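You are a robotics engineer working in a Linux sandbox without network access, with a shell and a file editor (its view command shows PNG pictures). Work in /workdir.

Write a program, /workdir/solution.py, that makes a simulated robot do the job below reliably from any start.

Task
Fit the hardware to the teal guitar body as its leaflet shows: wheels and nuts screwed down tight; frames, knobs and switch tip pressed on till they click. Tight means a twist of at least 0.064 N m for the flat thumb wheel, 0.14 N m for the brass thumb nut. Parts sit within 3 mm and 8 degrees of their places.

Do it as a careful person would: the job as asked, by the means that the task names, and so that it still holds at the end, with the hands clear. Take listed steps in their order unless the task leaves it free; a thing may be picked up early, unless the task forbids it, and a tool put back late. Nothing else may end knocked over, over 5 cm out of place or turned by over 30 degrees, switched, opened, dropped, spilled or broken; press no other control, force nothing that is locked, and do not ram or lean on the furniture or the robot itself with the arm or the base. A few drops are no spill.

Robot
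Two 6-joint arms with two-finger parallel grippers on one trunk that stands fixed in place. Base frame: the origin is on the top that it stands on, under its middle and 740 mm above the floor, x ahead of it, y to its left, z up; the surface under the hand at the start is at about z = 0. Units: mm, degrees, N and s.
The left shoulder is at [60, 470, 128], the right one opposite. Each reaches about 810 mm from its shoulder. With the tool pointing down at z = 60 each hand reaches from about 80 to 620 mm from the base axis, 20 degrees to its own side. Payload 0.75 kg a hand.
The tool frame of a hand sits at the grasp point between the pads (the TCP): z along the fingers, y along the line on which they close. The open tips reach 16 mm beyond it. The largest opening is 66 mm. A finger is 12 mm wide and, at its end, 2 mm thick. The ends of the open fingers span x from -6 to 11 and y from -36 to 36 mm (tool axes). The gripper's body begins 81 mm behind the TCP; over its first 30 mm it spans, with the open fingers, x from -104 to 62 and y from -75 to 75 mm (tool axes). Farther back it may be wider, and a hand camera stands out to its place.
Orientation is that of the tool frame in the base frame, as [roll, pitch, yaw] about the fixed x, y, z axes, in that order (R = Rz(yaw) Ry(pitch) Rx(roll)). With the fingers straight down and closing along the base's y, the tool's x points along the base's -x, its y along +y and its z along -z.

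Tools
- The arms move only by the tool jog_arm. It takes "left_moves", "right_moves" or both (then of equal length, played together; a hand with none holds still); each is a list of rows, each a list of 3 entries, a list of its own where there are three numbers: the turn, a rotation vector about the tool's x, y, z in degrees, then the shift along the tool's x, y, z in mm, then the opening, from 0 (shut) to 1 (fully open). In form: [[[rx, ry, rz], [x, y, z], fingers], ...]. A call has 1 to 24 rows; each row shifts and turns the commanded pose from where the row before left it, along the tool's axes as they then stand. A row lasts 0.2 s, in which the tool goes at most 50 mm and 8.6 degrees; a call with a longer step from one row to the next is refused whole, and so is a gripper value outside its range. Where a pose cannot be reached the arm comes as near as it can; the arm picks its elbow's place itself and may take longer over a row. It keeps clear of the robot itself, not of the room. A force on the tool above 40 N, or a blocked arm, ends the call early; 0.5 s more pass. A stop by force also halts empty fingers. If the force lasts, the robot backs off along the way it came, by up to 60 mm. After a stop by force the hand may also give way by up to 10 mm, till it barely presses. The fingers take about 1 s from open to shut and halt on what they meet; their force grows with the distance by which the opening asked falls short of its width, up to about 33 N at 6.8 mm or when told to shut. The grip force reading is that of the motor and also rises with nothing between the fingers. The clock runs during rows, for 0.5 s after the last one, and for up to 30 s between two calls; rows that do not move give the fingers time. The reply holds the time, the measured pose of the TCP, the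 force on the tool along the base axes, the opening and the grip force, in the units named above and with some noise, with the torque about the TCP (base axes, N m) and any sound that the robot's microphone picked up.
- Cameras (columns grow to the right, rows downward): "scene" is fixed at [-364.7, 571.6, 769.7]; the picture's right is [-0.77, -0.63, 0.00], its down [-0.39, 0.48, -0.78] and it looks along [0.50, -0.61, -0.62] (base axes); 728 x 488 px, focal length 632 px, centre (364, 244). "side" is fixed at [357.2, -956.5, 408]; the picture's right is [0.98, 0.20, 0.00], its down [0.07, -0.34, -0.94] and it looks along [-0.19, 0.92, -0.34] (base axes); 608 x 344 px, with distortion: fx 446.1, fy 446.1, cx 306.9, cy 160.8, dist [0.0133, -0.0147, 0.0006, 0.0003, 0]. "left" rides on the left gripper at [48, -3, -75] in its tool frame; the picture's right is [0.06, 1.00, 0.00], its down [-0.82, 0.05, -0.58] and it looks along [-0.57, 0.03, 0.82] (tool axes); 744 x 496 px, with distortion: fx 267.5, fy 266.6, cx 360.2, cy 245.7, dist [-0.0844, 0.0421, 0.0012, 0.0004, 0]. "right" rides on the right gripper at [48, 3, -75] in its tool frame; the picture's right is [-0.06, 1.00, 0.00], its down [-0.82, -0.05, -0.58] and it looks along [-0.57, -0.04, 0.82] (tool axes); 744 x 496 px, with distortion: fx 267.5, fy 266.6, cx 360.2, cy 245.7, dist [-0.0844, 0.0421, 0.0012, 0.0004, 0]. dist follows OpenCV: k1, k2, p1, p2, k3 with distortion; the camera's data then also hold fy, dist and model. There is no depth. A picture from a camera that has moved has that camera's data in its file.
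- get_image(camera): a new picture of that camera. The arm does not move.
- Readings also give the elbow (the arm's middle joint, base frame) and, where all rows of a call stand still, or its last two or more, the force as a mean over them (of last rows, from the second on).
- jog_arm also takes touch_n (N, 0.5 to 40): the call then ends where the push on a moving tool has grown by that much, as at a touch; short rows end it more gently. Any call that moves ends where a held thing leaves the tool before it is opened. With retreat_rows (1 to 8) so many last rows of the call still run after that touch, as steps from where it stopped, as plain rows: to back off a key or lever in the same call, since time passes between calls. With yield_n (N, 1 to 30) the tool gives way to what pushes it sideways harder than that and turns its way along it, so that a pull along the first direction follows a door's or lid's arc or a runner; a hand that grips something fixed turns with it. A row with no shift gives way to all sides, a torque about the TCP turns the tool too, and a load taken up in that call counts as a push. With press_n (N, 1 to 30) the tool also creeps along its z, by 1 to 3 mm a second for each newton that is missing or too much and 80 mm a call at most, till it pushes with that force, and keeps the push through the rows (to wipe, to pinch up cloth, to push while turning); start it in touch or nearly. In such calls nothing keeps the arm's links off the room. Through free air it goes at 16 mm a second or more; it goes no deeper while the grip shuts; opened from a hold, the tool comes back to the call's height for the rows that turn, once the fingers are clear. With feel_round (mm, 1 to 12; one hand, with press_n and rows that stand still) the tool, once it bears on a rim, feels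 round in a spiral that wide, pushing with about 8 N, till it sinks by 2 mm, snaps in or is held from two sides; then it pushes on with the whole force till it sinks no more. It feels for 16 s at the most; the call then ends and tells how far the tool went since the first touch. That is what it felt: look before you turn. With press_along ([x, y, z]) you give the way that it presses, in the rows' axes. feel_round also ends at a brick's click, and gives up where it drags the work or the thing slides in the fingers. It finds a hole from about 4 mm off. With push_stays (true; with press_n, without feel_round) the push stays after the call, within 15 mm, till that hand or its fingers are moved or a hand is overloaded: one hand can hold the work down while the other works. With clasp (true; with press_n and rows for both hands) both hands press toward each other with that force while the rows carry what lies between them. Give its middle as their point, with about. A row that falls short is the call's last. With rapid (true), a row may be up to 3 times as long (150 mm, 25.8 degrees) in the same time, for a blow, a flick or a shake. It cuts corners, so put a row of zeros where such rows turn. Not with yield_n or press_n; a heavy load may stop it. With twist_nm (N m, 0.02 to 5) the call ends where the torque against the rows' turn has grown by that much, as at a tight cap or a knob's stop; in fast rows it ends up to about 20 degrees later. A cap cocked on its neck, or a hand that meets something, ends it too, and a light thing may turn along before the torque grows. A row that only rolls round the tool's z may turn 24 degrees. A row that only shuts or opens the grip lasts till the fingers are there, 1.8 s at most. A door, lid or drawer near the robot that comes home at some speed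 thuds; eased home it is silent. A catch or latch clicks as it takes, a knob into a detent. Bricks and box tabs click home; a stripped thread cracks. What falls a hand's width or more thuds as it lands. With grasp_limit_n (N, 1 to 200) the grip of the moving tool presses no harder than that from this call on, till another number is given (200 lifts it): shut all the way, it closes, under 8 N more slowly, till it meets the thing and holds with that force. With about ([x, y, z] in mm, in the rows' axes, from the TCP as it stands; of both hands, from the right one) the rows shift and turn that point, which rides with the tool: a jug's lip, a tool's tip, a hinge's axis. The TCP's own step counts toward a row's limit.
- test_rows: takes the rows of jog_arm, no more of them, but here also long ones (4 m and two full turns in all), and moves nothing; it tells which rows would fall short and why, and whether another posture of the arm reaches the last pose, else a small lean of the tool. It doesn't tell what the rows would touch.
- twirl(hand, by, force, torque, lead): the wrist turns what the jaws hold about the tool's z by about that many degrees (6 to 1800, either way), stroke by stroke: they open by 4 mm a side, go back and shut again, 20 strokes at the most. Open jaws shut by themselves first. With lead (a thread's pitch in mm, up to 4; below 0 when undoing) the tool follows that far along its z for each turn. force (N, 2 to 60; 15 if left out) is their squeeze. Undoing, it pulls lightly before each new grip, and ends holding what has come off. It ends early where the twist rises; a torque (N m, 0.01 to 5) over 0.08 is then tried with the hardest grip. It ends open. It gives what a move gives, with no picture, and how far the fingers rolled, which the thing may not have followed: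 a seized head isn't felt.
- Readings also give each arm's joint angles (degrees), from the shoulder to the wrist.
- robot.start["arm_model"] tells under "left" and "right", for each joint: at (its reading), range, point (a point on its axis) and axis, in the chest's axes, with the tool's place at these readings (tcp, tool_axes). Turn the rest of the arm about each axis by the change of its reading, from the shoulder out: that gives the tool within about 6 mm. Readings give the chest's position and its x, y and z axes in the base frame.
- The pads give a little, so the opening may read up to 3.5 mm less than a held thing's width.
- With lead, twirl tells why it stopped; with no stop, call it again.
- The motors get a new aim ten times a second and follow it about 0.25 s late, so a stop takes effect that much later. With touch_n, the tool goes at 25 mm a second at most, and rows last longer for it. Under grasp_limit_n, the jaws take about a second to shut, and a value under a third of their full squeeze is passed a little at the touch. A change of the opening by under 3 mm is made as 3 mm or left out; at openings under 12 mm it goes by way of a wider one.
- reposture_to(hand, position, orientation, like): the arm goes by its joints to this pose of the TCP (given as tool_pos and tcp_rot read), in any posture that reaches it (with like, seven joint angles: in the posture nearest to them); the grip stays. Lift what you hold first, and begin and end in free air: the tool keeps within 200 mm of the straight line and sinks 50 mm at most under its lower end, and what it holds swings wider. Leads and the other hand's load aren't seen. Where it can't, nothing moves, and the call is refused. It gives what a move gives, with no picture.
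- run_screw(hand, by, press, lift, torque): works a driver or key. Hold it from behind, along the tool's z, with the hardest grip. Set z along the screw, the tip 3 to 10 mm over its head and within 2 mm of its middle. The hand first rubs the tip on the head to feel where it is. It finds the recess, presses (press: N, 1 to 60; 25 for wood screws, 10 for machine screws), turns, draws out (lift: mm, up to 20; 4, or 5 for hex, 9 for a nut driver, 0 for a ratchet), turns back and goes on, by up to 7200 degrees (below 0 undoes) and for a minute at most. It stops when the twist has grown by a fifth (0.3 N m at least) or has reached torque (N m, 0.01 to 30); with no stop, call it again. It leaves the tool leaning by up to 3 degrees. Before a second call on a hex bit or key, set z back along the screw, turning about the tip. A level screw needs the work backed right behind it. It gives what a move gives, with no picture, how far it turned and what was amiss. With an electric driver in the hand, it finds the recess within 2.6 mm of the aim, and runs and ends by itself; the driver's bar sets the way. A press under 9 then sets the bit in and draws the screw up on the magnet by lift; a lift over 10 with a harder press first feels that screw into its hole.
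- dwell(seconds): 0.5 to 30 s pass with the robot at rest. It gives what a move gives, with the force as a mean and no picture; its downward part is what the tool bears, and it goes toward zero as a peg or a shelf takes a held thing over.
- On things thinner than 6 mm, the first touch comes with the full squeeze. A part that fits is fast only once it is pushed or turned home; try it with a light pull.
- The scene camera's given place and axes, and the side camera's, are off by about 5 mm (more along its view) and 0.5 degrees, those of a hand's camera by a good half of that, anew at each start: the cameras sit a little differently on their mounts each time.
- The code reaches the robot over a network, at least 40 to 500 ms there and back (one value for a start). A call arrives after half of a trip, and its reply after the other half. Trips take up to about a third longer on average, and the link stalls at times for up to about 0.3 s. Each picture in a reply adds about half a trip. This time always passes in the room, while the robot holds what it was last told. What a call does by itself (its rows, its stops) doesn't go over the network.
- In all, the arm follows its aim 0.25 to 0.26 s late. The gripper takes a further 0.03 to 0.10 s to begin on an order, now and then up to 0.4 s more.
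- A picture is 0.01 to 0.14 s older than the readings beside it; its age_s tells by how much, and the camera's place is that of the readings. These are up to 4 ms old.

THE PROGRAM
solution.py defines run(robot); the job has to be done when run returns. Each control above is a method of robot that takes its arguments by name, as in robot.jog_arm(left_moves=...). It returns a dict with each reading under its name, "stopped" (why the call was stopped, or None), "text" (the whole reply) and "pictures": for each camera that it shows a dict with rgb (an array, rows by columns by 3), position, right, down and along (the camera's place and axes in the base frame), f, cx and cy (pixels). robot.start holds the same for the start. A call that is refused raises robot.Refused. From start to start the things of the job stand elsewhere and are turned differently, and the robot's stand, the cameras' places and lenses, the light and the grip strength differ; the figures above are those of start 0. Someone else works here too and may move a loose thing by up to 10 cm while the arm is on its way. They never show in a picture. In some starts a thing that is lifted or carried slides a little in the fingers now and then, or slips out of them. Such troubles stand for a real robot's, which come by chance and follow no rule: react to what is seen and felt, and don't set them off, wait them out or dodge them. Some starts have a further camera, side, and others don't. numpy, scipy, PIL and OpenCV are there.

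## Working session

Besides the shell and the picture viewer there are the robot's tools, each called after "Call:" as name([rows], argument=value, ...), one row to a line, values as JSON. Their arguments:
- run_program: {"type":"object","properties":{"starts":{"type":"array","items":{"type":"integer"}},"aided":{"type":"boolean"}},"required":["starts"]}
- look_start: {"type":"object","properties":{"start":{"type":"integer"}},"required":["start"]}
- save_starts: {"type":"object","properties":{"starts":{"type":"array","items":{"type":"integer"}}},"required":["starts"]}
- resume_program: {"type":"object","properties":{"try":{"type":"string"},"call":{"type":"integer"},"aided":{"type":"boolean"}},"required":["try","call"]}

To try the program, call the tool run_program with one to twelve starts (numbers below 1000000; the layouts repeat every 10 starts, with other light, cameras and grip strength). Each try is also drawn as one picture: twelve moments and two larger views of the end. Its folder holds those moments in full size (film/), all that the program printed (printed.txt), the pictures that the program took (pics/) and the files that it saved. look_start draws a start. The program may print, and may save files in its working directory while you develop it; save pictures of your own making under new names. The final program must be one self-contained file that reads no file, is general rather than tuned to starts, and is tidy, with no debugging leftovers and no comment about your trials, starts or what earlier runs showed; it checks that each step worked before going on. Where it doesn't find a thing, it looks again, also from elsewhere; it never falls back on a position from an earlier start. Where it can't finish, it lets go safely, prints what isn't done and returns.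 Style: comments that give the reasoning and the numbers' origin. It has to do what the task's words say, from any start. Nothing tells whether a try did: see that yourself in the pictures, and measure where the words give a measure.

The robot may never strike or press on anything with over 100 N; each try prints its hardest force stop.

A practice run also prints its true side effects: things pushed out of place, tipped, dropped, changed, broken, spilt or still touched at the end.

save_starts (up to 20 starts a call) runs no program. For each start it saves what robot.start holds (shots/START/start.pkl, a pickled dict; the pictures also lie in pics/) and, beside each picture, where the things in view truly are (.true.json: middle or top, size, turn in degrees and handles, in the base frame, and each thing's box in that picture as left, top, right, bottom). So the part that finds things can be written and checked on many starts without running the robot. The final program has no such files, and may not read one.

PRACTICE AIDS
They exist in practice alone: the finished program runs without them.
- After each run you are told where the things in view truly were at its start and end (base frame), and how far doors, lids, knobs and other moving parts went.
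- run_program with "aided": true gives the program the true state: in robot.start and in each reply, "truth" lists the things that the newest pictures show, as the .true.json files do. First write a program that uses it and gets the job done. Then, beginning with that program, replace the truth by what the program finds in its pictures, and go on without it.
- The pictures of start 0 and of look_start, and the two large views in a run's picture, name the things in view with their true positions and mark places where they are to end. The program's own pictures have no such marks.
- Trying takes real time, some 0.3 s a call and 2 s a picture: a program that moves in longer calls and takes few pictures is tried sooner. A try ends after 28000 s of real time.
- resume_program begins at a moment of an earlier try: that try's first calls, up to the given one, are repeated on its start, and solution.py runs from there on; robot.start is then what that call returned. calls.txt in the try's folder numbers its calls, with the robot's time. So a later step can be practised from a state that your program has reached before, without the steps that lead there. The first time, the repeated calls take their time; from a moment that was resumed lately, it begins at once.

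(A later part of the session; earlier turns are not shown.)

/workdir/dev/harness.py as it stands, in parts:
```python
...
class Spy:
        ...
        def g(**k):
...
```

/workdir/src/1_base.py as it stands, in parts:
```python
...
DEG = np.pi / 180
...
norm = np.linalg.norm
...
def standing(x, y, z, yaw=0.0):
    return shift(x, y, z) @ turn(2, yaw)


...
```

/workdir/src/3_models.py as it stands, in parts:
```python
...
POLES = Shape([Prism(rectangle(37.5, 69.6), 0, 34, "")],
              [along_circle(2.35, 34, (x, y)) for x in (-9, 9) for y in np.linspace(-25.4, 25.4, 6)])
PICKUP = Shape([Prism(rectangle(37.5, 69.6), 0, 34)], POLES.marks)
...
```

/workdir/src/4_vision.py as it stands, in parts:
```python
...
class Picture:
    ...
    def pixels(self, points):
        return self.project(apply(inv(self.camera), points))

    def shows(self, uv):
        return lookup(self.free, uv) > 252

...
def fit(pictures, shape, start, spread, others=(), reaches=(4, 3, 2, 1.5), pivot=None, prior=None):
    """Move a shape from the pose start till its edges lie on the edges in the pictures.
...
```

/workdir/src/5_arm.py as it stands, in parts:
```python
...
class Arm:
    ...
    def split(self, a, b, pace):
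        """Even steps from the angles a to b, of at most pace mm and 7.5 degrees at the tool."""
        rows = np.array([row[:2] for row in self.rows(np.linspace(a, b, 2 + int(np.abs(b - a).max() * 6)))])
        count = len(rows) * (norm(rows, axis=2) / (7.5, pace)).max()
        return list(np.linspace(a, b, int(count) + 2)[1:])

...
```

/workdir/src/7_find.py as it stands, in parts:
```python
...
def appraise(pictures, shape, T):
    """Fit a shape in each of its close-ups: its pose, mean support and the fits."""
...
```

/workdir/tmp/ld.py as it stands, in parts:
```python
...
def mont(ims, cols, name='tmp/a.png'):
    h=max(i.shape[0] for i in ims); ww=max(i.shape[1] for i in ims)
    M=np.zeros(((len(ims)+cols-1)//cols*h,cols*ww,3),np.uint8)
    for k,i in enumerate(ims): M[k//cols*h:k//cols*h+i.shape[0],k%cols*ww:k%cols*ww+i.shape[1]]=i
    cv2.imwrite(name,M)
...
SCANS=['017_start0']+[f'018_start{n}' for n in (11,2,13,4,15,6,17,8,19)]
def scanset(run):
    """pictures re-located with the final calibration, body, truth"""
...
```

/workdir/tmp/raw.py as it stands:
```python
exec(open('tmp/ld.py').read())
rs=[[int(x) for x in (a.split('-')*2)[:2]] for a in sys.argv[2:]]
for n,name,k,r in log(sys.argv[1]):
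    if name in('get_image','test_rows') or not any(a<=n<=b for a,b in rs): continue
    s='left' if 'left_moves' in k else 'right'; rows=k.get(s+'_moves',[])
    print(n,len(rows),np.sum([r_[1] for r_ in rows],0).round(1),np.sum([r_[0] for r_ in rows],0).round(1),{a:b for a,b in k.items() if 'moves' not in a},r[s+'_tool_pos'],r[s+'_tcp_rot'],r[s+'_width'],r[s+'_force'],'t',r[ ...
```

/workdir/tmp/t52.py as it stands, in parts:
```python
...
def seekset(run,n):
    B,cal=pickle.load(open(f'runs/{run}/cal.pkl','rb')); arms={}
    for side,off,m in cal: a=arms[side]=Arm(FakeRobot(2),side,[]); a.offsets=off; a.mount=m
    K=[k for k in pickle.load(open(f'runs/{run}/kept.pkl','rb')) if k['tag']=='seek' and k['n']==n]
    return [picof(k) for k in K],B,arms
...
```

```bash
cd /workdir && cat > tmp/t70.py <<'P'
exec(open('tmp/t52.py').read().split("CASES=")[0])
P,B,arms=seekset('032_start142',245); P2,_,_=seekset('032_start142',230);P=P+P2
c=np.array([303,241,17.])
P.sort(key=lambda p:norm(p.camera[:3,3]-c))
ims=[]
for p in P:
    uv=p.pixels(c[None])[0]
    if not p.shows(uv[None])[0]: continue
    u,v=map(int,uv); im=np.pad(p.data['rgb'] if hasattr(p,'data') else p.rgb,((100,100),(100,100),(0,0)))[v:v+200,u:u+200]
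    im=(255*(im/255.)**0.6).astype(np.uint8)
    ims.append(cv2.resize(im[...,::-1],(400,400),interpolation=cv2.INTER_CUBIC))
mont(ims[:6],3)
P
python3 tmp/t70.py; sed -n 1,110p src/4_vision.py
```

```text
# ---------------------------------------------------------------- pictures

# Straight edges of one finger (start and end; tool axes, y counted from the fingertip's face).
FINGER_EDGES = np.array([
    [(7.9, 0.0, 16.28), (-0.88, -0.05, 16.22)], [(-1.35, 0.08, 15.36), (-25.45, 6.71, -51.95)],
    [(8.64, 1.61, 17.22), (18.67, 25.1, -34.39)], [(9.71, 7.21, -42.16), (6.06, 3.48, -18.22)],
    [(10.55, 6.88, -42.96), (17.04, 7.93, -49.88)], [(9.11, 8.28, -54.92), (-5.6, 7.38, -55.4)],
    [(25.19, 14.99, -43.3), (25.47, 20.58, -43.11)]])
# Two rings of points that together cover a finger as its camera sees it.
FINGER_COVER = [
    [(8, 0, 16.3), (8.5, 1.9, 16.3), (18.7, 25.1, -34.4), (25.2, 23, -43.2), (26, 30, -44),
     (30, 30, -54), (22, 34, -66), (-20, 30, -76), (-34, 9, -76), (-25.5, 6.7, -52), (-1.1, 0, 16.2)],
    [(25.2, 8, -43.2), (25.4, 26, -43.2), (22, 26, -60), (22, 8, -60)]]
EDGE_MIN = 0.015   # wood grain and shadow rims stay below this contrast per pixel


def lookup(image, uv):
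    """An image's values at any array of (column, row) positions."""
    flat = np.asarray(uv, np.float32).reshape(-1, 2)
    rows = -(-len(flat) // 1024)    # remap wants a 2-D array of moderate size
    grid = np.zeros((max(rows, 1) * 1024, 2), np.float32)
    grid[:len(flat)] = flat
    values = cv2.remap(image, grid.reshape(-1, 1024, 2), None, cv2.INTER_LINEAR,
                       borderMode=cv2.BORDER_REPLICATE)
    return values.reshape(-1, *image.shape[2:])[:len(flat)].reshape(uv.shape[:-1] + image.shape[2:])


class Picture:
    """A camera picture with the pose from which it was taken."""

    def __init__(self, data, camera=None):
        self.lens = data
        u, _, v = np.linalg.svd(np.array([data["right"], data["down"], data["along"]]).T)
        self.told = pose(u @ v, data["position"])
        self.camera = self.told if camera is None else camera
        self.free = np.zeros(data["rgb"].shape[:2], np.uint8)   # 255 where no finger is in the way
        self.free[4:-4, 4:-4] = 255

    def blurred(self, sigma):
        return cv2.GaussianBlur(self.lens["rgb"].astype(np.float32), (0, 0), sigma)

    @cached_property
    def fine(self):
        return self.blurred(0.7)

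    @cached_property
    def soft(self):
        return self.blurred(3.0)

    @cached_property
    def grain(self):
        """The slope that the sensor's noise alone makes, which in the dark would pass for edges."""
        fine = self.blurred(0.7)
        return 2.5 * np.median(np.abs(fine - cv2.GaussianBlur(fine, (0, 0), 1.2)).mean(2))

    def window(self, points, margin=40):
        """The piece of the picture round some points, which is quicker to work on than the whole."""
        uv, lens = self.pixels(points), self.lens
        left, top = (uv.min(0) - margin).clip(0).astype(int)
        right, bottom = (uv.max(0) + margin).astype(int)
        area = np.s_[top:bottom, left:right]
        piece = Picture(dict(lens, rgb=lens["rgb"][area], cx=lens["cx"] - left, cy=lens["cy"] - top),
                        self.camera)
        piece.grain, piece.free = self.grain, self.free[area]
        return piece

    def project(self, points):
        """Pixels of points given in the camera's axes."""
        lens = self.lens
        x, y = (points[..., i] / np.maximum(points[..., 2], 1e-3) for i in (0, 1))
        k1, k2, p1, p2, k3 = lens.get("dist", np.zeros(5))
        r = np.minimum(x * x + y * y, 9.0)
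        s = 1 + r * (k1 + r * (k2 + r * k3))
        u = x * s + 2 * p1 * x * y + p2 * (r + 2 * x * x)
        v = y * s + p1 * (r + 2 * y * y) + 2 * p2 * x * y
        return np.stack([lens["f"] * u + lens["cx"], lens.get("fy", lens["f"]) * v + lens["cy"]],
                        -1).clip(-5000, 5000)

    def pixels(self, points):
        return self.project(apply(inv(self.camera), points))

    def shows(self, uv):
        return lookup(self.free, uv) > 252

    def mask_fingers(self, mount, width):
        for ring in FINGER_COVER:
            ring = np.array(ring) + (0, width / 2, 0)
            ring = np.vstack([np.linspace(a, b, 6) for a, b in zip(ring, np.roll(ring, -1, 0))])
            for side in (-1, 1):
                points = apply(inv(mount), ring * (1, side, 1))
                points[:, 2] = np.maximum(points[:, 2], norm(points[:, :2], axis=1) / 2.5)
                polygon = [self.project(points).round().astype(np.int32)]
                cv2.fillPoly(self.free, polygon, 0)
                cv2.polylines(self.free, polygon, True, 0, 6)

    def across(self, points, directions):
        """Pixels of edge points (camera axes), and the picture's directions across the edges."""
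        uv = self.project(points)
        t = self.project(points + 0.2 * directions) - uv
        t /= norm(t, axis=1)[:, None] + 1e-9
        return uv, np.c_[t[:, 1], -t[:, 0]]

    def find_edges(self, uv, normals, reach):
        """Distance along each normal to the likeliest edge within reach, and its contrast.

        Contrast is what the fine picture's slope has over the soft one's: that keeps the
        sharp rims of things and drops the rims of shadows.  It is taken relative to the
        brightness, as black parts often lie in the hand's own shadow.Traceback (most recent call last):
  File "/workdir/tmp/t70.py", line 9, in <module>
    u,v=map(int,uv); im=np.pad(p.data['rgb'] if hasattr(p,'data') else p.rgb,((100,100),(100,100),(0,0)))[v:v+200,u:u+200]
                                                                       ^^^^^
AttributeError: 'Picture' object has no attribute 'rgb'
```

```bash
cd /workdir && sed -i "s/p.data\['rgb'\] if hasattr(p,'data') else p.rgb/p.lens['rgb']/" tmp/t70.py && python3 tmp/t70.py
```

```text
(no output)
```

View /workdir/tmp/a.png

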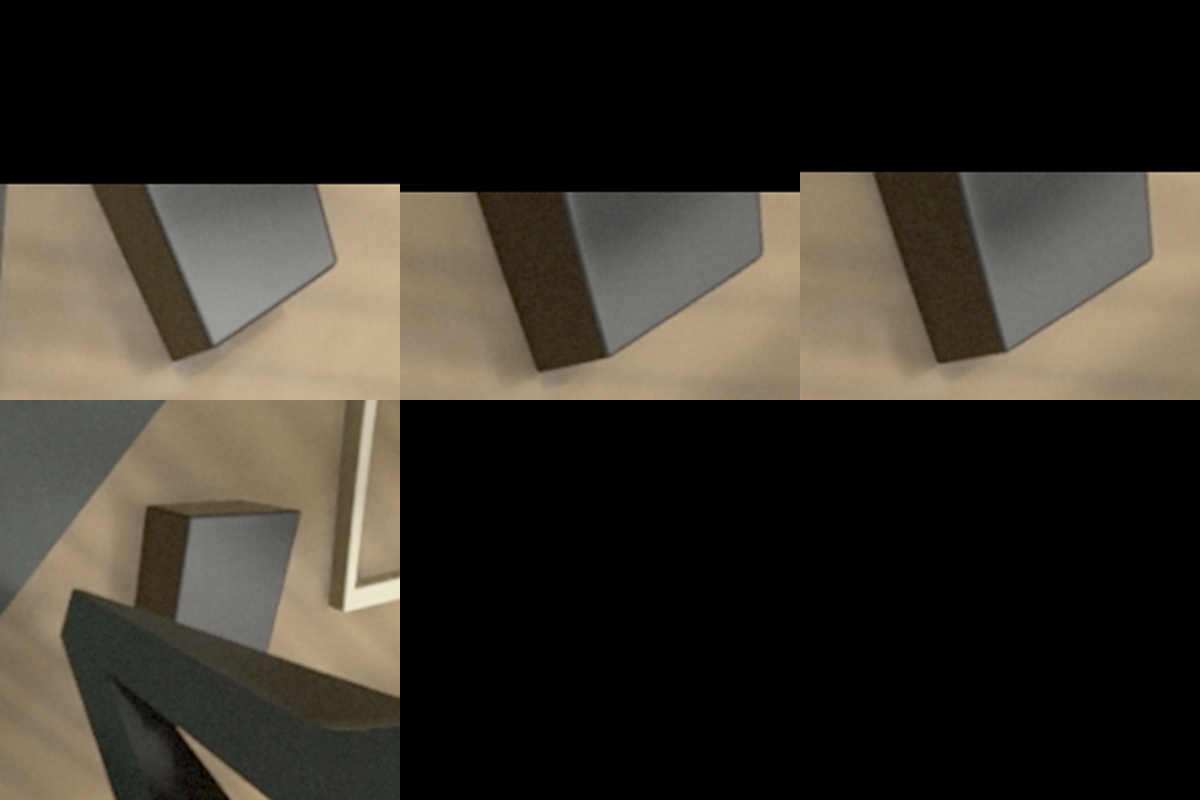

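```bash
cd /workdir && awk -F'[][]' '$2>=850 && $2<=1010' runs/032_start145/notes.txt | cut -c1-200 | grep -v "cand\|  body\|rack" | head -70; grep -h -B3 -A3 "cannot get there" runs/032_start14[67]/notes.txt | cut -c1-200
```

```text
[851]     lower 7.0 [-2.04  0.11  1.03] [ 2.99 -2.99  8.37]
[852]   <  press_n=5 feel_round=3 press_along=[ 0.01 -0.    1.  ] the left went: [2.2, -0.7, -6.9] | row 10: sank [cmd=meas]
[852] felt [-0.22  0.29 -5.83] [-2.21  2.06  7.07]
[854]     lower 7.0 [ 0.32 -0.08 -5.88] [-0.4   0.79  8.75]
[854] lowered [ 0.1   0.21 -5.88] of 7.5 
[858] inspect (-0.17 0.06 1.02|-1.50 -2.12 -0.00) 0.95 73 
[858] ===== 11 pickguard  
[859] plan pickguard left 0.3 (440.1 325.5 13.4|0.0 -0.1 1.8) tool (440.2 322.5 27.6|0.1 0.0 -88.2) fit 
[861] spot (0.04 -0.03 -0.82|-0.34 -0.10 -0.14) z 12.3 1.05 154 
[864] spot (0.10 -0.17 0.07|0.19 -0.09 0.01) z 12.4 1.05 154 
[868] at grip [ 0.95  0.76 -0.05]
[869] shut 35.8 [ 0.84  0.98 -0.26]
[872] in hand (-0.32 0.46 -0.52|-0.18 0.31 0.76) 0.95 131 w 35.8
[874] in hand (-0.34 0.45 -0.51|-0.14 0.29 0.73) 0.97 262 w 35.8
[876] in hand (-0.35 0.44 -0.50|-0.14 0.28 0.73) 0.97 393 w 35.8
[878] hover [ 0.51 -0.49  2.93]
[879]     lower 7.0 [ 1.05 -0.21 -3.73] [ 0.1 -1.2  2. ]
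[882]     lower 7.0 [-0.09  0.12 -5.85] [ 1.3  -4.63  9.69]
[885]     lower 7.0 [ 0.07 -0.05 -5.87] [-0.01 -0.95  6.89]
[885] lowered [ 1.03 -0.14 -5.87] of 5.8 
[889] inspect (-0.08 0.40 -0.43|-0.12 -0.41 -0.30) 0.98 154 
[889] ===== 12 switch tip  
[890] plan switch tip right 21.1 (79.9 -297.5 6.2|90.0 0.0 -59.2) tool (75.7 -300.0 18.4|0.0 15.0 30.8) regrip (160.5 -0.0 6.3|90.0 0.0 -90.0)
[893] spot (0.60 -0.68 0.30|-0.02 8.31 0.00) z -0.7 1.06 31 
[896] spot (0.41 -0.83 -0.61|-0.04 -0.29 -0.00) z -1.6 1.14 32 
[900] at grip [ 0.49 -0.33  0.07]
[901] shut 11.5 [ 0.14 -1.15 -0.51]
[903] in hand (0.23 -0.00 -0.13|-0.02 -1.66 0.07) 0.92 13 w 11.5
[905] in hand (-0.73 -0.02 -1.82|0.00 -21.07 -0.00) 0.92 12 w 11.5
[908]   <  row 3: the force on the tool passed its limit at 46 N (the readings are from after the stop) [cmd=meas]
[908] TROUBLE stopped in row 3 (right hand): the force on the tool passed its limit at 46 N (the readings are from after the stop)
[910] ===== 12 switch tip held 
[911] in hand (0.27 -0.01 2.06|0.01 13.94 -0.01) 1.0 13 w 11.5
[913] in hand (-0.01 -0.01 -0.04|0.01 0.13 -0.01) 0.92 13 w 11.5
[917]     lower 7.0 [ 1.03 -0.81  2.25] [-2.4 -0.1  4.6]
[919]     lower 7.0 [ 0.07 -0.73  0.56] [-8.64 -0.54  9.77]
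[921]     lower 7.0 [ 0.27 -0.73  0.56] [-6.62 -0.26  9.58]
[921] put down (520.5 -420.0 6.3|90.0 0.0 -90.0) sunk -0.6
[924] TROUBLE the grip does not suit the place
[926] ===== 12 switch tip  
[927] plan switch tip right 19.7 (520.8 -420.7 6.3|90.0 0.0 -90.0) tool (512.8 -420.7 18.7|0.0 -0.0 -0.0) regrip (510.0 -229.5 6.3|90.0 0.0 0.0)
[929] spot (1.00 -1.66 2.14|-0.08 0.89 -0.00) z -1.6 1.03 39 
[932] spot (0.17 0.15 -0.34|0.06 -1.33 -0.00) z -1.5 1.07 40 
[936] at grip [0.33 0.38 0.5 ]
[937] shut 11.0 [0.49 4.58 0.15]
[939] in hand (-1.50 -0.09 -1.13|-0.01 3.38 -0.13) 0.9 21 w 11.0
[941] in hand (-0.04 -0.06 0.24|-0.02 0.20 -0.17) 1.0 21 w 11.0
[945]     lower 7.0 [0.11 0.05 0.85] [0.8 1.  4.6]
[947]     lower 7.0 [-0.08 -0.12  0.73] [0.19 1.28 7.74]
[947] put down (510.0 -229.5 6.3|90.0 0.0 0.0) sunk -0.7
[951] plan switch tip right 16.6 (509.9 -229.6 6.3|90.0 0.0 0.0) tool (509.9 -248.0 19.0|0.0 -50.0 90.0) regrip (270.0 -420.0 0.0|0.0 0.0 -120.0)
[953] spot (-0.76 -0.18 -1.37|0.10 0.82 -0.00) z -0.2 0.97 44 
[956] spot (0.18 0.66 0.18|0.23 -0.08 0.00) z 0.4 0.86 48 
[963] at grip [ 1.59 -0.92  0.68]
[964] shut 11.0 [ 2.87 -0.56  0.52]
[966] in hand (-0.70 -0.10 -0.66|-0.24 0.12 -0.24) 0.67 30 w 11.0
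[969] in hand (0.42 -0.02 -0.68|-0.16 0.94 -0.14) 1.0 30 w 11.0
[973]     lower 5.3 [ 0.79 -0.14  0.33] [ 1.1 -0.6  2.3]
[975]     lower 5.3 [ 0.3  -0.59 -0.15] [ 0.71  4.26 12.63]
[975] put down (270.0 -420.0 0.0|0.0 0.0 -120.0) sunk 0.1
[979] plan switch tip right 5.7 (270.3 -420.6 0.0|0.0 0.0 -120.0) tool (276.2 -419.0 22.0|0.0 15.0 15.0) regrip (150.0 0.0 0.0|0.0 0.0 -105.0)
[981] spot (2.32 -1.00 -0.19|-0.04 0.07 -0.00) z -0.2 0.87 49 
[984] spot (-0.31 -0.07 0.25|0.05 0.05 0.00) z 0.0 1.12 49 
[988] at grip [ 0.66  0.48 -0.26]
[989] shut 11.0 [ 0.14  0.29 -1.04]
[991] in hand (-0.19 -0.10 -0.40|-0.21 -0.46 -0.06) 0.96 28 w 11.0
[993] in hand (-0.01 -0.02 -0.34|0.02 -0.39 0.00) 1.0 28 w 11.0
[997]     lower 7.0 [ 2.45 -0.55 -0.09] [ 0.5 -1.3  5.7]
[999]     lower 7.0 [ 2.55  0.46 -0.  ] [-1.79  1.85 10.87]
[999] put down (150.0 0.0 0.0|0.0 0.0 -105.0) sunk 0.0
[174] shut 37.3 [ 0.75  0.54 -0.17]
[177]   <  left hand out of reach, approached as far as the arm can: row 5 (row 5: the arm is stretched; short by 11.0 mm and 0.0 degrees)
[178] reset [ -0.58   2.33 -13.65] [-1.2  3.3 -1.2]
[178] TROUBLE the arm cannot get there
[179] ===== 1 black pickup held 
[181] in hand (0.85 0.02 -0.71|-0.02 -0.01 -0.12) 0.75 267 w 37.3
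[181]   body (0.26 0.11 -0.23|0.18 0.11 -0.10) 0.87 265
```

```bash
cd /workdir && cat src/5_arm.py | sed -n 1,300p
```

```text
# ---------------------------------------------------------------- arms

# Link lengths and joint ranges are those of robot.start["arm_model"].  The first joint's range
# is narrower: test_rows reports the robot's own body in the way beyond 76 degrees.
UPPER_ARM, ELBOW_OFFSET, FOREARM, HAND = 300.0, 59.55, 300.0, 199.7
JOINT_AXES = (2, 1, 1, 0, 1, 0)
JOINT_RANGES = np.array([(-76, -104, 14, -175, 5, -175), (76, 70, 178, 175, 126, 175)]) * DEG
LINKS = [np.eye(4), np.eye(4), shift(ELBOW_OFFSET, 0, UPPER_ARM) @ turn(1, -np.pi / 2),
         shift(FOREARM), np.eye(4), np.eye(4)]
FLANGE = shift(HAND) @ turn(1, np.pi / 2)
# Friction lets each joint trail its aim by about this much (measured by turning back).
FRICTION = np.array([0.25, 0.5, 0.45, 0.15, 0.2, 0.2]) * DEG
# Motor torque for each radian that a joint trails its aim, in N mm (from the force readings).
STIFFNESS = np.array([43, 265, 227, 10.4, 37, 10.4]) * 1000
FULL_OPENING = 66.0
PAD = np.array([3.0, 0.0, 12.2])   # the middle of the fingertips' gripping faces, in tool axes
SAG = 2.0                          # a hand that is shaken loose settles this far below its aim


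class Trouble(Exception):
    """A step did not work; the message says what was seen or felt."""

    weight = 1   # how many attempts it uses up


class Stuck(Trouble):
    """All that the program knows has been tried, so that going on is of little use."""

    weight = 5


class NoWay(Trouble):
    """The hand cannot get to where it is wanted, but it has touched nothing."""


def between(A, B, count):
    """Poses on the straight way from A to B, without A."""
    spin = to_vector(inv(A) @ B)[3:]
    return [pose((A @ from_vector(np.r_[0, 0, 0, s * spin]))[:3, :3],
                 A[:3, 3] + s * (B[:3, 3] - A[:3, 3])) for s in np.arange(1, count + 1) / count]


class Arm:
    """One arm with its camera.

    The motors' readings are off from the true angles by offsets, which the Survey finds.
    Poses that go in and out of this class are true ones.  q holds the angles as read, and
    aim the angles of the commanded pose, which no reading tells and which is kept track of.
    """

    def __init__(self, robot, side, sounds):
        self.robot, self.side = robot, side
        self.sounds = sounds   # what the microphone has picked up, whichever arm moved
        start = robot.start
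        self.shoulder = np.add(start["arm_model"][side]["point"][1], start["chest position"])
        self.offsets = np.zeros(6)
        self.opening = FULL_OPENING
        self.take_readings(robot.dwell(seconds=0.5))
        self.aim = self.q
        self.mount = self.told_mount = inv(self.tool) @ Picture(self.snap()).told

    def frames(self, q):
        """The frames of the six joints, then the tool's."""
        frames = [shift(*self.shoulder)]
        for link, axis, angle in zip(LINKS, JOINT_AXES, q):
            frames.append(frames[-1] @ link @ turn(axis, angle))
        return frames[1:] + [frames[-1] @ FLANGE]

    def forward(self, q):
        return self.frames(q)[-1]

    def inverse(self, T):
        """Joint angles with the elbow up, for a pose or an array of poses.

        Beyond its reach the arm is stretched toward the pose, with the elbow out of its range.
        """
        x, y, z, tool = (T[..., :3, i] for i in range(4))
        wrist = tool - HAND * z - self.shoulder
        upper, bend = np.hypot(UPPER_ARM, ELBOW_OFFSET), np.arctan2(ELBOW_OFFSET, UPPER_ARM)
        d = np.clip(norm(wrist, axis=-1), 10, upper + FOREARM - 1e-6)
        at_shoulder = np.arccos((upper ** 2 + d ** 2 - FOREARM ** 2) / (2 * upper * d))
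        at_elbow = np.arccos((upper ** 2 + FOREARM ** 2 - d ** 2) / (2 * upper * FOREARM))
        q1 = np.arctan2(wrist[..., 1], wrist[..., 0])
        q2 = np.arctan2(norm(wrist[..., :2], axis=-1), wrist[..., 2]) - at_shoulder - bend
        q3 = np.pi - at_elbow + bend
        dip = q2 + q3 - np.pi / 2
        ahead = np.stack([np.cos(q1) * np.cos(dip), np.sin(q1) * np.cos(dip), -np.sin(dip)], -1)
        aside = np.stack([-np.sin(q1), np.cos(q1), 0 * q1], -1)
        under = np.cross(aside, ahead)
        return np.stack([q1, q2, q3, np.arctan2((aside * z).sum(-1), (under * z).sum(-1)),
                         np.arccos((ahead * z).sum(-1).clip(-1, 1)),
                         np.arctan2((ahead * y).sum(-1), -(ahead * x).sum(-1))], -1)

    def angles(self, T):
        """The readings at which the tool is truly at T."""
        return self.inverse(T) - self.offsets

    def reaches(self, T, margin=1 * DEG):
        q = self.angles(T)
        return np.all((q > JOINT_RANGES[0] + margin) & (q < JOINT_RANGES[1] - margin), axis=-1)

    @property
    def tool(self):
        return self.forward(self.q + self.offsets)

    def take_readings(self, reply):
        read = {key[len(self.side) + 1:]: value for key, value in reply.items()
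                if key.startswith(self.side + "_")}
        rotation = Rotation.from_euler("xyz", read["tcp_rot"], degrees=True).as_matrix()
        self.q = self.inverse(pose(rotation, read["tool_pos"]))
        self.width = read["width"]
        self.force = np.array(read.get("mean force", read["force"]))
        self.twist = -np.dot(read["moment"], rotation[:, 2])
        self.stopped = reply["stopped"]
        self.sounds += [str(reply["heard"])] if reply.get("heard") else []

    def rows(self, aims):
        """Rows that take the commanded pose from the first of these angles through the others."""
        poses = [self.forward(aim) for aim in aims]
        steps = [to_vector(inv(A) @ B) for A, B in zip(poses, poses[1:])]
        return [[list(s[3:] / DEG), list(s[:3]), self.opening / FULL_OPENING] for s in steps]

    def send(self, rows, aim, **options):
        """One call, which ends at aim unless it is stopped; a stop that was not asked for raises."""
        try:
            reply = self.robot.jog_arm(**{self.side + "_moves": rows}, **options)
        except self.robot.Refused as refusal:
            raise Trouble(f"a move was refused ({refusal})") from None
        self.take_readings(reply)
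        self.aim = self.q if self.stopped else aim
        if self.stopped and (set(options) <= {"about"} or "left the tool" in self.stopped):
            raise Trouble(self.stopped.split(";")[0])
        if "out of reach" in reply["text"]:
            self.reset()
            raise NoWay("the arm cannot get there")

    def reset(self):
        """Command the pose that the arm has, when it is no longer known what is commanded."""
        T = self.forward(self.q)
        orientation = Rotation.from_matrix(T[:3, :3]).as_euler("xyz", degrees=True)
        before = self.tool   #D
        try:
            self.take_readings(self.robot.reposture_to(
                hand=self.side, position=list(T[:3, 3]), orientation=list(orientation),
                like=list(np.insert(self.q / DEG, 2, 0))))
        except self.robot.Refused:
            self.send(self.rows([self.aim] * 9), self.aim, yield_n=1)
        note('reset', self.miss(before), self.force)   #D
        self.aim = self.q

    def split(self, a, b, pace):
        """Even steps from the angles a to b, of at most pace mm and 7.5 degrees at the tool."""
        rows = np.array([row[:2] for row in self.rows(np.linspace(a, b, 2 + int(np.abs(b - a).max() * 6)))])
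        count = len(rows) * (norm(rows, axis=2) / (7.5, pace)).max()
        return list(np.linspace(a, b, int(count) + 2)[1:])

    def play(self, aims, rest=1, pace=42.0):
        steps = [self.aim]
        for aim in aims:
            steps += self.split(steps[-1], aim, pace)
        steps += steps[-1:] * rest
        for first in range(0, len(steps) - 1, 24):
            piece = steps[first:first + 25]
            self.send(self.rows(piece), piece[-1])

    def follow(self, poses, touching=False, pace=42.0):
        """Go through the poses, with all joints turning evenly from one to the next.

        A joint that turns back stands still till its aim has crossed the friction, so the
        aim is put ahead of it; only by a part for small turns, or the arm hunts to and fro.
        """
        aims, q, lead = [], self.q, self.aim - self.q
        for goal in map(self.angles, poses):
            lead = np.clip(lead + 2 * (goal - q), -FRICTION, FRICTION)
            aims.append(goal + lead)
            q = goal
        self.play(aims, pace=pace)
        if not touching:
            # In free air no joint trails by more than its friction, which corrects the record.
            resting = np.clip(self.aim - self.q, -FRICTION, FRICTION)
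            self.aim = self.q + np.where(np.abs(lead) < FRICTION, resting, lead)

    def line(self, T, pace=20.0, start=None):
        start = self.tool if start is None else start
        return between(start, T, int(norm(T[:3, 3] - start[:3, 3]) / pace) + 1)

    def move(self, T, pace=20.0, touching=False):
        self.follow(self.line(T, pace), touching)

    def miss(self, T):
        """Where the fingertips are, from where they would be at T (base axes)."""
        return apply(self.tool, PAD) - apply(T, PAD)

    def ease(self, T, heights=(14, 7, 0), tolerance=(1.3, 1.3, 1.3), run_up=16):
        """Come down to T in steps.

        A joint at rest breaks loose with a jump of 0.2 to 0.4 degrees, so nudging to and fro
        is no use.  Steps in one direction keep the joints sliding, each makes up for the
        last one's miss, and a poor landing is tried again from above.
        """
        def check(height):
            if self.miss(T)[2] > height + 3 and self.force[2] > 8:
                raise Trouble("the hand met something on its way down")

        for height in heights:
            self.move(shift(z=height) @ T)
            check(height)
        for slack in (1, 1.25, 1.5):
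            if norm(self.miss(T) / tolerance) < slack:
                break
            self.follow([shift(z=run_up * h) @ T for h in (0.5, 1, 1, 0.67, 0.33, 0)])
            check(0)

    def levers(self, T):
        """How the fingertips move for a turn of each joint (one row for each)."""
        frames = np.array(self.frames(self.inverse(T)))
        return np.cross(frames[range(6), :3, JOINT_AXES], apply(T, PAD) - frames[:6, :3, 3])

    def push(self, T, force):
        """Bear straight down with this force on what holds the fingertips at about T.

        The joints are unequally soft, so a pose commanded straight below would also push
        sideways, hard enough to slide the guitar.  Here each joint gets just its own share.
        """
        lead = -force * self.levers(T)[:, 2] / STIFFNESS
        self.play([self.angles(shift(z=SAG) @ T) + lead + np.clip(lead, -FRICTION, FRICTION)], rest=3, pace=6)

    def relax(self):
        """Aim at where the arm is, so that it neither pushes nor springs when the fingers open."""
        self.play([self.angles(shift(z=SAG) @ self.tool)], pace=10)

    def tug(self):
        """Pull up too lightly to shift the guitar; whether the hand comes free."""
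        start = self.tool
        for force in (4, 7):
            self.push(start, -force)
            note('pull', force, self.miss(start), self.force)   #D
            if self.miss(start)[2] > 1.5:
                return True
            if self.force[2] < -6:
                break
        self.relax()
        return False

    def lower(self, T, depth):
        """Sink along the vertical through T, to depth below it or till the hand bears on something.

        Returns how far below T it got.
        """
        levers = self.levers(T)
        stiffness = inv(levers.T @ (levers / STIFFNESS[:, None]))
        step = np.clip(9 / norm(stiffness[:, 2]), 2.5, 7)   # makes about 9 N if it is blocked
        sunk = -self.miss(T)[2]
        while sunk < depth:
            before = sunk
            # Friction can swallow a step or a push, so they grow till the reading shows that the
            # hand bears.  Only then is it a push, which in free air would swing the hand aside.
            for steps in (1, 1.7, 2.4):
                self.move(shift(z=-before - steps * step) @ T, touching=True)
                if -self.miss(T)[2] > before + step / 2 or self.force[2] > 5:
                    break
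            for force in (7, 10, 13):
                if -self.miss(T)[2] > before + step / 2 or (force > 7 and self.force[2] > 6.5):
                    break
                self.push(self.tool, force)
            sunk = -self.miss(T)[2]
            note('    lower %.1f' % step, self.miss(T), self.force)   #D
            if sunk < before + 1.2 or norm(self.miss(T)[:2]) > 4:   # it rests, or it slides off something
                break
            if sunk > 2:
                T = shift(*self.miss(T)[:2]) @ T
        return sunk

    def feel(self):
        """Rub a held part round on the rim that it rests on, so that it finds the hole."""
        self.send(self.rows([self.aim] * 11), self.aim, press_n=5, feel_round=3,
                  press_along=list(-self.tool[2, :3]))
        if not self.stopped:    # a search that runs out leaves the command a centimetre off
            self.reset()

    def roll(self, angle, x, **options):
        """Turn about the line along the fingers that lies at this tool x; False if stopped."""
        count = int(abs(angle) * max(1 / (24 * DEG), abs(x) / 1.8)) + 1   # a quick roll may shift 2 mm a row
        rows = [[[0, 0, step / DEG], [0, 0, 0], self.opening / FULL_OPENING]
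                for step in [angle / count] * count + [0]]
        aim = self.inverse(self.forward(self.aim) @ shift(x) @ turn(2, angle) @ shift(-x))
        self.send(rows, aim, about=[x, 0, 0], **options)
        return not self.stopped

    def set_fingers(self, opening):
        self.opening = float(np.clip(opening, 0, FULL_OPENING))
        self.play([], rest=2 + int(abs(self.opening - self.width) / 12))

    def allows(self, T):
        """Whether the arm can come down to T, and a little farther, without meeting the robot itself."""
        over = shift(z=30) @ T
        way = [self.aim, *np.linspace(self.angles(shift(z=20) @ self.tool), self.angles(over), 12),
               self.angles(shift(z=-5) @ T)]
```

```bash
cd /workdir && python3 tmp/raw.py 032_start145 903-910 | cut -c1-260; grep -m1 "^\[.*body (" runs/032_start145/notes.txt | cut -c1-200; grep -m1 " card " runs/032_start145/notes.txt | cut -c1-200; sed -n 300,360p src/5_arm.py
```

```text
904 15 [-195.3  237.6  -31.9] [-9.8  2.2 37.4] {} [157.6, 8.4, 42.3] [177.7, -18.7, -178.7] 11.5 [0.6, 2.0, 2.3] t 1405.3
906 4 [-0.8  4.2  2.1] [-1.8 20.4 -0.9] {} [152.6, 10.7, 42.9] [175.8, -39.0, -177.3] 11.5 [-5.5, -8.6, 8.3] t 1407.3
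907 2 [-13.9  -5.   12.2] [0.1 0.3 0.4] {} [153.2, 13.2, 42.5] [175.0, -38.9, -177.4] 11.5 [-7.8, -7.1, 24.3] t 1408.5
908 3 [-16.9  -5.5  13.8] [ 0.9  0.  -0.3] {} [153.0, 13.3, 42.4] [174.9, -38.7, -177.3] 11.5 [-1.9, -1.9, 3.1] t 1409.8
909 2 [ 1.3  0.1 -1.6] [ 0.  0. -0.] {} [152.7, 13.5, 42.7] [174.9, -38.8, -177.3] 11.5 [-0.3, -2.1, -0.5] t 1411.0
910 5 [ 21.    3.9 -27.2] [-0.4 -0.2 -0.5] {} [152.2, 13.5, 69.2] [175.5, -39.2, -177.5] 11.5 [0.7, 1.3, -4.1] t 1412.8
[51] body (338.1 -64.9 42.0|0.0 0.0 -0.4) card (526.0 55.5 0.0|0.0 0.0 -0.4) [array([ 0.35, -0.51,  0.62, -2.66,  1.07,  2.67]), array([-0.61,  0.77, -1.22, -0.94, -0.72, -2.  ])]
[51] body (338.1 -64.9 42.0|0.0 0.0 -0.4) card (526.0 55.5 0.0|0.0 0.0 -0.4) [array([ 0.35, -0.51,  0.62, -2.66,  1.07,  2.67]), array([-0.61,  0.77, -1.22, -0.94, -0.72, -2.  ])]
               self.angles(shift(z=-5) @ T)]
        try:
            text = self.robot.test_rows(**{self.side + "_moves": self.rows(way)})["text"]
        except self.robot.Refused:
            return False
        # The first rows only tell how close to the robot the hand is now.
        short = re.findall(r"\d+", text.split("(")[0])
        return "robot's" not in text or max(map(int, short), default=len(way)) < 4

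    def snap(self):
        return self.robot.get_image(camera=self.side)["pictures"][self.side]

    def look(self):
        picture = Picture(self.snap())
        picture.arm, picture.q = self, self.inverse(picture.told @ inv(self.told_mount))
        self.locate(picture)
        picture.mask_fingers(self.mount, self.width)
        return picture

    def locate(self, picture):
        picture.tool = self.forward(picture.q + self.offsets)
        picture.camera = picture.tool @ self.mount


class Survey:
    """The body's pose and both arms' joint offsets, from all pictures of the body so far."""

    # Doubts before any picture: the body lies level on its mat; the readings are some degrees off.
    BODY_DOUBT = [100, 100, 1.0, 0.05 * DEG, 0.05 * DEG, 1]
    OFFSET_DOUBT = [1.5 * DEG] * 6
    # What constant offsets leave unexplained in a picture's pose.
    SCATTER = np.diag(np.square([0.3] * 3 + [0.1 * DEG] * 3))

    def __init__(self, arms, body):
        self.arms, self.body, self.sights = arms, body, []

    def add(self, arm, picture, found):
        """Take in a fit of the body, made with the body as its pivot."""
        weight = inv(inv(found.information + 1e-6 * np.eye(6)) + self.SCATTER)
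        self.sights.append((arm, picture.q, arm.mount @ inv(picture.camera) @ found.pose, weight))
        for _ in range(2):
            self.improve()

    def improve(self):
        level = standing(*self.body[:2, 3], BODY_HEIGHT, heading(self.body))
        normal = np.diag(1 / np.r_[self.BODY_DOUBT, self.OFFSET_DOUBT * len(self.arms)] ** 2)
        gradient = normal @ np.concatenate([to_vector(inv(level) @ self.body)]
                                           + [arm.offsets for arm in self.arms])
        to_body = inv(self.body)
        for arm, q, seen, weight in self.sights:
            frames = to_body @ np.array(arm.frames(q + arm.offsets))
            axes, first = frames[range(6), :3, JOINT_AXES], 6 + 6 * self.arms.index(arm)
            J = np.zeros((6, len(normal)))
            J[:, :6] = -np.eye(6)
            J[:, first:first + 6] = np.c_[np.cross(frames[:6, :3, 3], axes), axes].T
            normal += J.T @ weight @ J
            gradient += J.T @ weight @ to_vector(frames[6] @ seen)
        step = -np.linalg.solve(normal, gradient).reshape(-1, 6)
        self.body = self.body @ from_vector(step[0])
        for arm, change in zip(self.arms, step[1:]):
            arm.offsets = arm.offsets + change
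```

```bash
cd /workdir && rm -rf old/src_ctx14 && cp -r src old/src_ctx14 && cat tmp/sub.py && sed -n 110,215p src/4_vision.py && sed -n 95,157p src/2_shapes.py && grep -n "def flat" -A6 src/*.py
```

```text
import os; os.chdir('/workdir')
def sub(p,*pairs):
    s=open(p).read()
    for a,b in zip(pairs[::2],pairs[1::2]):
        if isinstance(a,tuple):
            i=s.index(a[0]); j=s.index(a[1],i) if a[1] else len(s); s=s[:i]+b+s[j:]
        else:
            assert a in s,a; s=s.replace(a,b)
    open(p,'w').write(s)
        brightness, as black parts often lie in the hand's own shadow.
        """
        steps = np.arange(-reach - 1.5, reach + 1.51, 0.5)
        line = uv[:, None] + steps[None, :, None] * normals[:, None]
        aside = np.c_[-normals[:, 1], normals[:, 0]][:, None]
        fine = sum(lookup(self.fine, line + k * aside) for k in (-1, 0, 1)) / 3
        soft = lookup(self.soft, line)
        slope, soft_slope = (norm(a[:, 4:] - a[:, :-4], axis=2) / 2 for a in (fine, soft))
        contrast = (slope - soft_slope - self.grain) / (np.minimum(soft[:, 2:-2].mean(2), 70) + 12)
        before, here, after = slope[:, :-2], slope[:, 1:-1], slope[:, 2:]
        contrast = np.maximum(contrast[:, 1:-1], 0) * ((here >= before) & (here >= after))
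        steps = steps[3:-3]
        merit = contrast / (contrast + 0.08) * np.exp(-0.5 * (steps / (0.8 * reach)) ** 2)
        best = np.arange(len(uv)), merit.argmax(1)
        peak = 0.25 * (before - after)[best] / np.minimum((before - 2 * here + after)[best], -1e-6)
        return steps[best[1]] + peak.clip(-0.5, 0.5), contrast[best]

    @cached_property
    def edge_field(self):
        """Edge contrast with doubled direction angle, so that crossing edges cancel."""
        terms = []
        for image in (self.fine, self.soft):
            gx, gy = (cv2.Sobel(image, -1, *d, scale=1 / 8) for d in ((1, 0), (0, 1)))
            terms.append([cv2.transform(a, np.ones((1, 3))) for a in (gx * gx, gy * gy, gx * gy)])
        (xx, yy, xy), (soft_xx, soft_yy, _) = terms
        contrast = np.maximum(np.sqrt(xx + yy) - np.sqrt(soft_xx + soft_yy) - self.grain, 0)
        contrast /= np.minimum(self.soft.mean(2), 70) + 12
        weight = contrast / (contrast + 0.06) / (xx + yy + 1e-6) * (self.free > 0)
        return np.dstack([(xx - yy) * weight, 2 * xy * weight])

    def edge_rays(self):
        """For each pixel on an edge: the rays to its two ends (base axes), and its strength."""
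        field, lens = self.edge_field, self.lens
        strength, angle = norm(field, axis=2), np.arctan2(field[..., 1], field[..., 0]) / 2
        slopes = [(3000 * strength * f(angle)).astype(np.int16) for f in (np.cos, np.sin)]
        at = np.nonzero(cv2.Canny(*slopes, 950, 1300, L2gradient=True))
        half = 0.5 * np.c_[-np.sin(angle[at]), np.cos(angle[at])]
        uv = np.stack([np.c_[at[1], at[0]] + side * half for side in (-1, 1)], 1)
        matrix = np.array([[lens["f"], 0, lens["cx"]], [0, lens["fy"], lens["cy"]], [0, 0, 1]])
        rays = cv2.undistortPoints(uv.reshape(-1, 1, 2), matrix, np.array(lens["dist"], float))
        rays = np.dstack([rays.reshape(-1, 2, 2), np.ones((len(uv), 2))])
        return rays @ self.camera[:3, :3].T, strength[at]


Fit = namedtuple("Fit", "pose support count information")


def visible_edges(picture, shape, T, others=()):
    """The shape's edge points (its own axes) that the picture can show, with their directions.

    others are (shape, pose) of things that may stand in the way.
    """
    eye = picture.camera[:3, 3]
    points, directions = shape.contour(apply(inv(T), eye))
    seen = apply(inv(picture.camera) @ T, points)
    keep = (seen[:, 2] > 15) & picture.shows(picture.project(seen))
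    points, directions = points[keep], directions[keep]
    for other, place in others:
        keep = ~other.hides(apply(inv(place) @ T, points), apply(inv(place), eye), 1.2)
        points, directions = points[keep], directions[keep]
    return points, directions


def fit(pictures, shape, start, spread, others=(), reaches=(4, 3, 2, 1.5), pivot=None, prior=None):
    """Move a shape from the pose start till its edges lie on the edges in the pictures.

    spread is the doubt (3 shifts, 3 turns) in the pose prior, in the axes of pivot.  Support
    is the share of the shape's visible edge points that found an edge within a pixel.
    """
    prior = start if prior is None else prior
    pivot = prior if pivot is None else pivot
    T, weights = start, 1 / np.asarray(spread, float) ** 2
    for reach in reaches:
        jacobians, misses, trusts = [np.zeros((0, 6))], [np.zeros(0)], [np.zeros(0)]
        for picture in pictures:
            points, directions = visible_edges(picture, shape, T, others)
            to_camera = inv(picture.camera) @ T
            seen = apply(to_camera, points)
            uv, normals = picture.across(seen, directions @ to_camera[:3, :3].T)
            miss, contrast = picture.find_edges(uv, normals, reach)
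            axes = (inv(picture.camera) @ pivot)[:3, :3].T
            rate = np.stack([((picture.project(seen + 0.01 * a) - uv) * normals).sum(1)
                             for a in axes], 1) / 0.01
            jacobians.append(np.c_[rate, np.cross(apply(inv(pivot) @ T, points), rate)])
            misses.append(miss)
            trusts.append((contrast > EDGE_MIN) * contrast / (contrast + 0.04))
        J, miss, trust = np.vstack(jacobians), np.concatenate(misses), np.concatenate(trusts)
        moved, step = to_vector(inv(pivot) @ T @ inv(prior) @ pivot), np.zeros(6)
        for _ in range(4):
            # Neighbouring points err alike, so each counts as good to 1 px only.
            w = trust / (1 + ((miss - J @ step) / (0.35 * reach)) ** 2)
            information = J.T @ (w[:, None] * J)
            step = np.linalg.solve(information + np.diag(weights), J.T @ (w * miss) - weights * moved)
        T = pivot @ from_vector(step) @ inv(pivot) @ T
    hits = (trust > 0) & (np.abs(miss - J @ step) < 1.0)
    return Fit(T, hits.sum() / max(len(hits), 1), len(hits), information)


def grid(*ranges):
    """All combinations of steps, from (half width, step) for each axis."""
    axes = [np.arange(-int(half / step), int(half / step) + 1) * step for half, step in ranges]
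    return np.stack(np.meshgrid(*axes, indexing="ij"), -1).reshape(-1, len(axes))


def search(pictures, shape, poses, offsets, blur=1.0, keep=3):
    """The best distinct placements among the poses shifted by the offsets (base axes)."""

class Prism(Solid):
    def __init__(self, corners, z0, z1, edges="top foot sides"):
        self.corners, self.z0, self.z1, self.edges = np.array(corners, float), z0, z1, edges
        self.top, self.foot = along_edges(corners, z1), along_edges(corners, z0)
        side = np.roll(self.corners, -1, 0) - self.corners
        self.normals = np.c_[side[:, 1], -side[:, 0]] / norm(side, axis=1)[:, None]

    def uprights(self, eye):
        near = (self.normals * (eye[:2] - self.corners)).sum(1) > 0
        return [(corner, corner) for corner in self.corners[near != np.roll(near, 1)]]

    def crossed(self, start, ray, enter, leave, margin):
        room = (self.normals * self.corners).sum(1) + margin - start @ self.normals.T
        rate = ray @ self.normals.T
        t = room / np.where(np.abs(rate) < 1e-9, 1e-9, rate)
        enter = np.maximum(enter, np.where(rate < 0, t, -np.inf).max(1))
        return enter < np.minimum(leave, np.where(rate >= 0, t, np.inf).min(1))


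class Shape:
    """Solids, plus lines drawn on faces that look up (marks) or down (undermarks)."""

    def __init__(self, solids, marks=(), undermarks=()):
        self.solids, self.marks, self.undermarks = list(solids), list(marks), list(undermarks)

    def contour(self, eye, smallest=0):
        """Points on the edges that the eye can see, and the edges' directions."""
        lines = [line for solid in self.solids for line in solid.contour(eye)]
        lines += [line for line in self.marks if facing(eye, line[0][0, 2]) > 0]
        lines += [line for line in self.undermarks if facing(eye, line[0][0, 2]) < 0]
        lines = [line for line in lines if len(line[0]) and np.ptp(line[0], axis=0).max() > smallest]
        points, directions = (np.vstack(a) for a in zip(*lines))
        # Where an edge is foreshortened its points would pile up, so they are thinned out.
        length = norm(np.cross(directions, points - eye), axis=1) / norm(points - eye, axis=1)
        seen = (np.diff(np.floor(np.cumsum(np.minimum(1.2 * length, 1))), prepend=0) > 0)
        seen &= (length > 0.2) & ~self.hides(points, eye, -0.4)
        return points[seen], directions[seen]

    def hides(self, points, eye, margin):
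        return np.any([solid.hides(points, eye, margin) for solid in self.solids], axis=0)


class Assembly:
    """A shape with parts on it, which are given with their poses in its axes; below z = 0 they are sunk in.

    The parts have some play, so each joins in with a few edge points only.
    """

    def __init__(self, shape, parts):
        self.things = [(shape, np.eye(4))] + parts

    def contour(self, eye):
        lines = []
        for i, (shape, T) in enumerate(self.things):
            points, directions = shape.contour(apply(inv(T), eye))
            some = slice(None, None, len(points) // 24 + 1 if i else 1)
            lines.append((apply(T, points[some]), directions[some] @ T[:3, :3].T, 0 * points[some, 0] + i))
        points, directions, owners = map(np.concatenate, zip(*lines))
        seen = points[:, 2] > -0.5
        for i, (shape, T) in enumerate(self.things):
            seen &= (owners == i) | ~shape.hides(apply(inv(T), points), apply(inv(T), eye), 1.2)
        return points[seen], directions[seen]
src/1_base.py:71:def flat(T):
src/1_base.py-72-    """Whether a pose is upright or upside down."""
src/1_base.py-73-    return abs(T[2, 2]) > np.cos(8 * DEG)
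src/1_base.py-74-
src/1_base.py-75-
src/1_base.py-76-def standing(x, y, z, yaw=0.0):
src/1_base.py-77-    return shift(x, y, z) @ turn(2, yaw)
```

```bash
cd /workdir && grep -n "\.length\|lying(" src/*.py dev/*.py | cut -c1-150; cat dev/drop.py; cat > tmp/t71.py <<'P'
exec(open('tmp/t52.py').read().split("CASES=")[0])
def poles(fits):
    out=[]
    for p,f in fits:
        try: g=fit([p],POLES,f.pose,(0.5,0.5,0.3,0.003,0.003,0.01),(),(2,1.5)); out.append((round(g.support,2),g.count))
        except ValueError: out.append(None)
    return out
for run in SCANS:
    P,B,T,arms=scanset(run); P=[p for p in P if p.tag=='scan']
    b=pickle.load(open(f'tmp/bench_{run}.pkl','rb'))
    loose=b['loose'] if isinstance(b,dict) else getattr(b,'loose',b)
    for t in T:
        if 'pickup' in t['name'] and 'frame' not in t['name']:
            best=max((appraise(P,PICKUP,standing(*t['centre'][:2],0,(t['turn']+a)*DEG if np.isscalar(t.get('turn')) else a*DEG)) for a in (0,90)),key=lambda r:r[1])
            print(run,t['name'],round(best[1],2),poles(best[2]))
P
python3 - <<'P'
import json,glob
f=glob.glob('/workdir/shots/0/**/*.true.json',recursive=True)[0]
d=json.load(open(f)); d=d if isinstance(d,list) else d.get('things',d)
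print([x for x in d if 'pickup' in x['name']][0])
P
```

```text
src/6_plan.py:183:def lying(kind):
src/6_plan.py:192:        rests += [turn(2, yaw) @ lying(kind) for yaw in np.arange(12) * 30 * DEG]
src/7_find.py:169:        usual, period = lying(kind), 2 * np.pi
src/7_find.py:177:        other, period = (np.eye(4), 0) if kind is SWITCH_TIP else (lying(kind), 2 * np.pi)
# recovery test: every step's part is let fall once on the way up
def main(robot):
    job = Job(robot); dropped = set(); align = job.align
    seed = int(abs(robot.start['right_tool_pos'][0]) * 10 + abs(robot.start['left_force'][0]) * 10)
    def dropping(step):
        i = STEPS.index(step)
        if i not in dropped and i not in (2, 4, 8, 13, 15):
            dropped.add(i); arm = job.arm; h = (0, 70)[(seed + i) % 2]
            if h and arm.reaches(shift(z=h) @ arm.tool): arm.move(shift(z=h) @ arm.tool)
            arm.set_fingers(job.span + 8); arm.set_fingers(0); arm.look()
            note('DROP', 30 + h, fmt(arm.tool), truth_of(step.kind, arm.tool))
            raise Trouble('dropped')
        return align(step)
    job.align = dropping
    try:
        job.persist(job.survey, 3)
        job.persist(lambda: job.bench.find_parts(job.scan()), 3)
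        for step in STEPS:
            try: job.persist(lambda: job.mount(step), 6)
            except Trouble as t:
                note('FAILED', t); print('failed', STEPS.index(step), t)
                job.persist(job.withdraw, 3)
                job.bench.done.append(step); job.placed, job.thread, job.lost = False, None, None
        job.persist(job.withdraw, 3)
    finally:
        if job.bench: pickle.dump((job.bench.body, [(a.side, a.offsets, a.mount) for a in job.arms]), open('cal.pkl', 'wb'))
run = dev(main)
{'name': 'silver pickup', 'centre': [85.0, 195.0, 17.0], 'size': [38.0, 70.0, 34.0], 'yaw': 68.0, 'tilt': 0, 'foot_top_z': [0.0, 34.0], 'box': [280, 139, 308, 158]}
```

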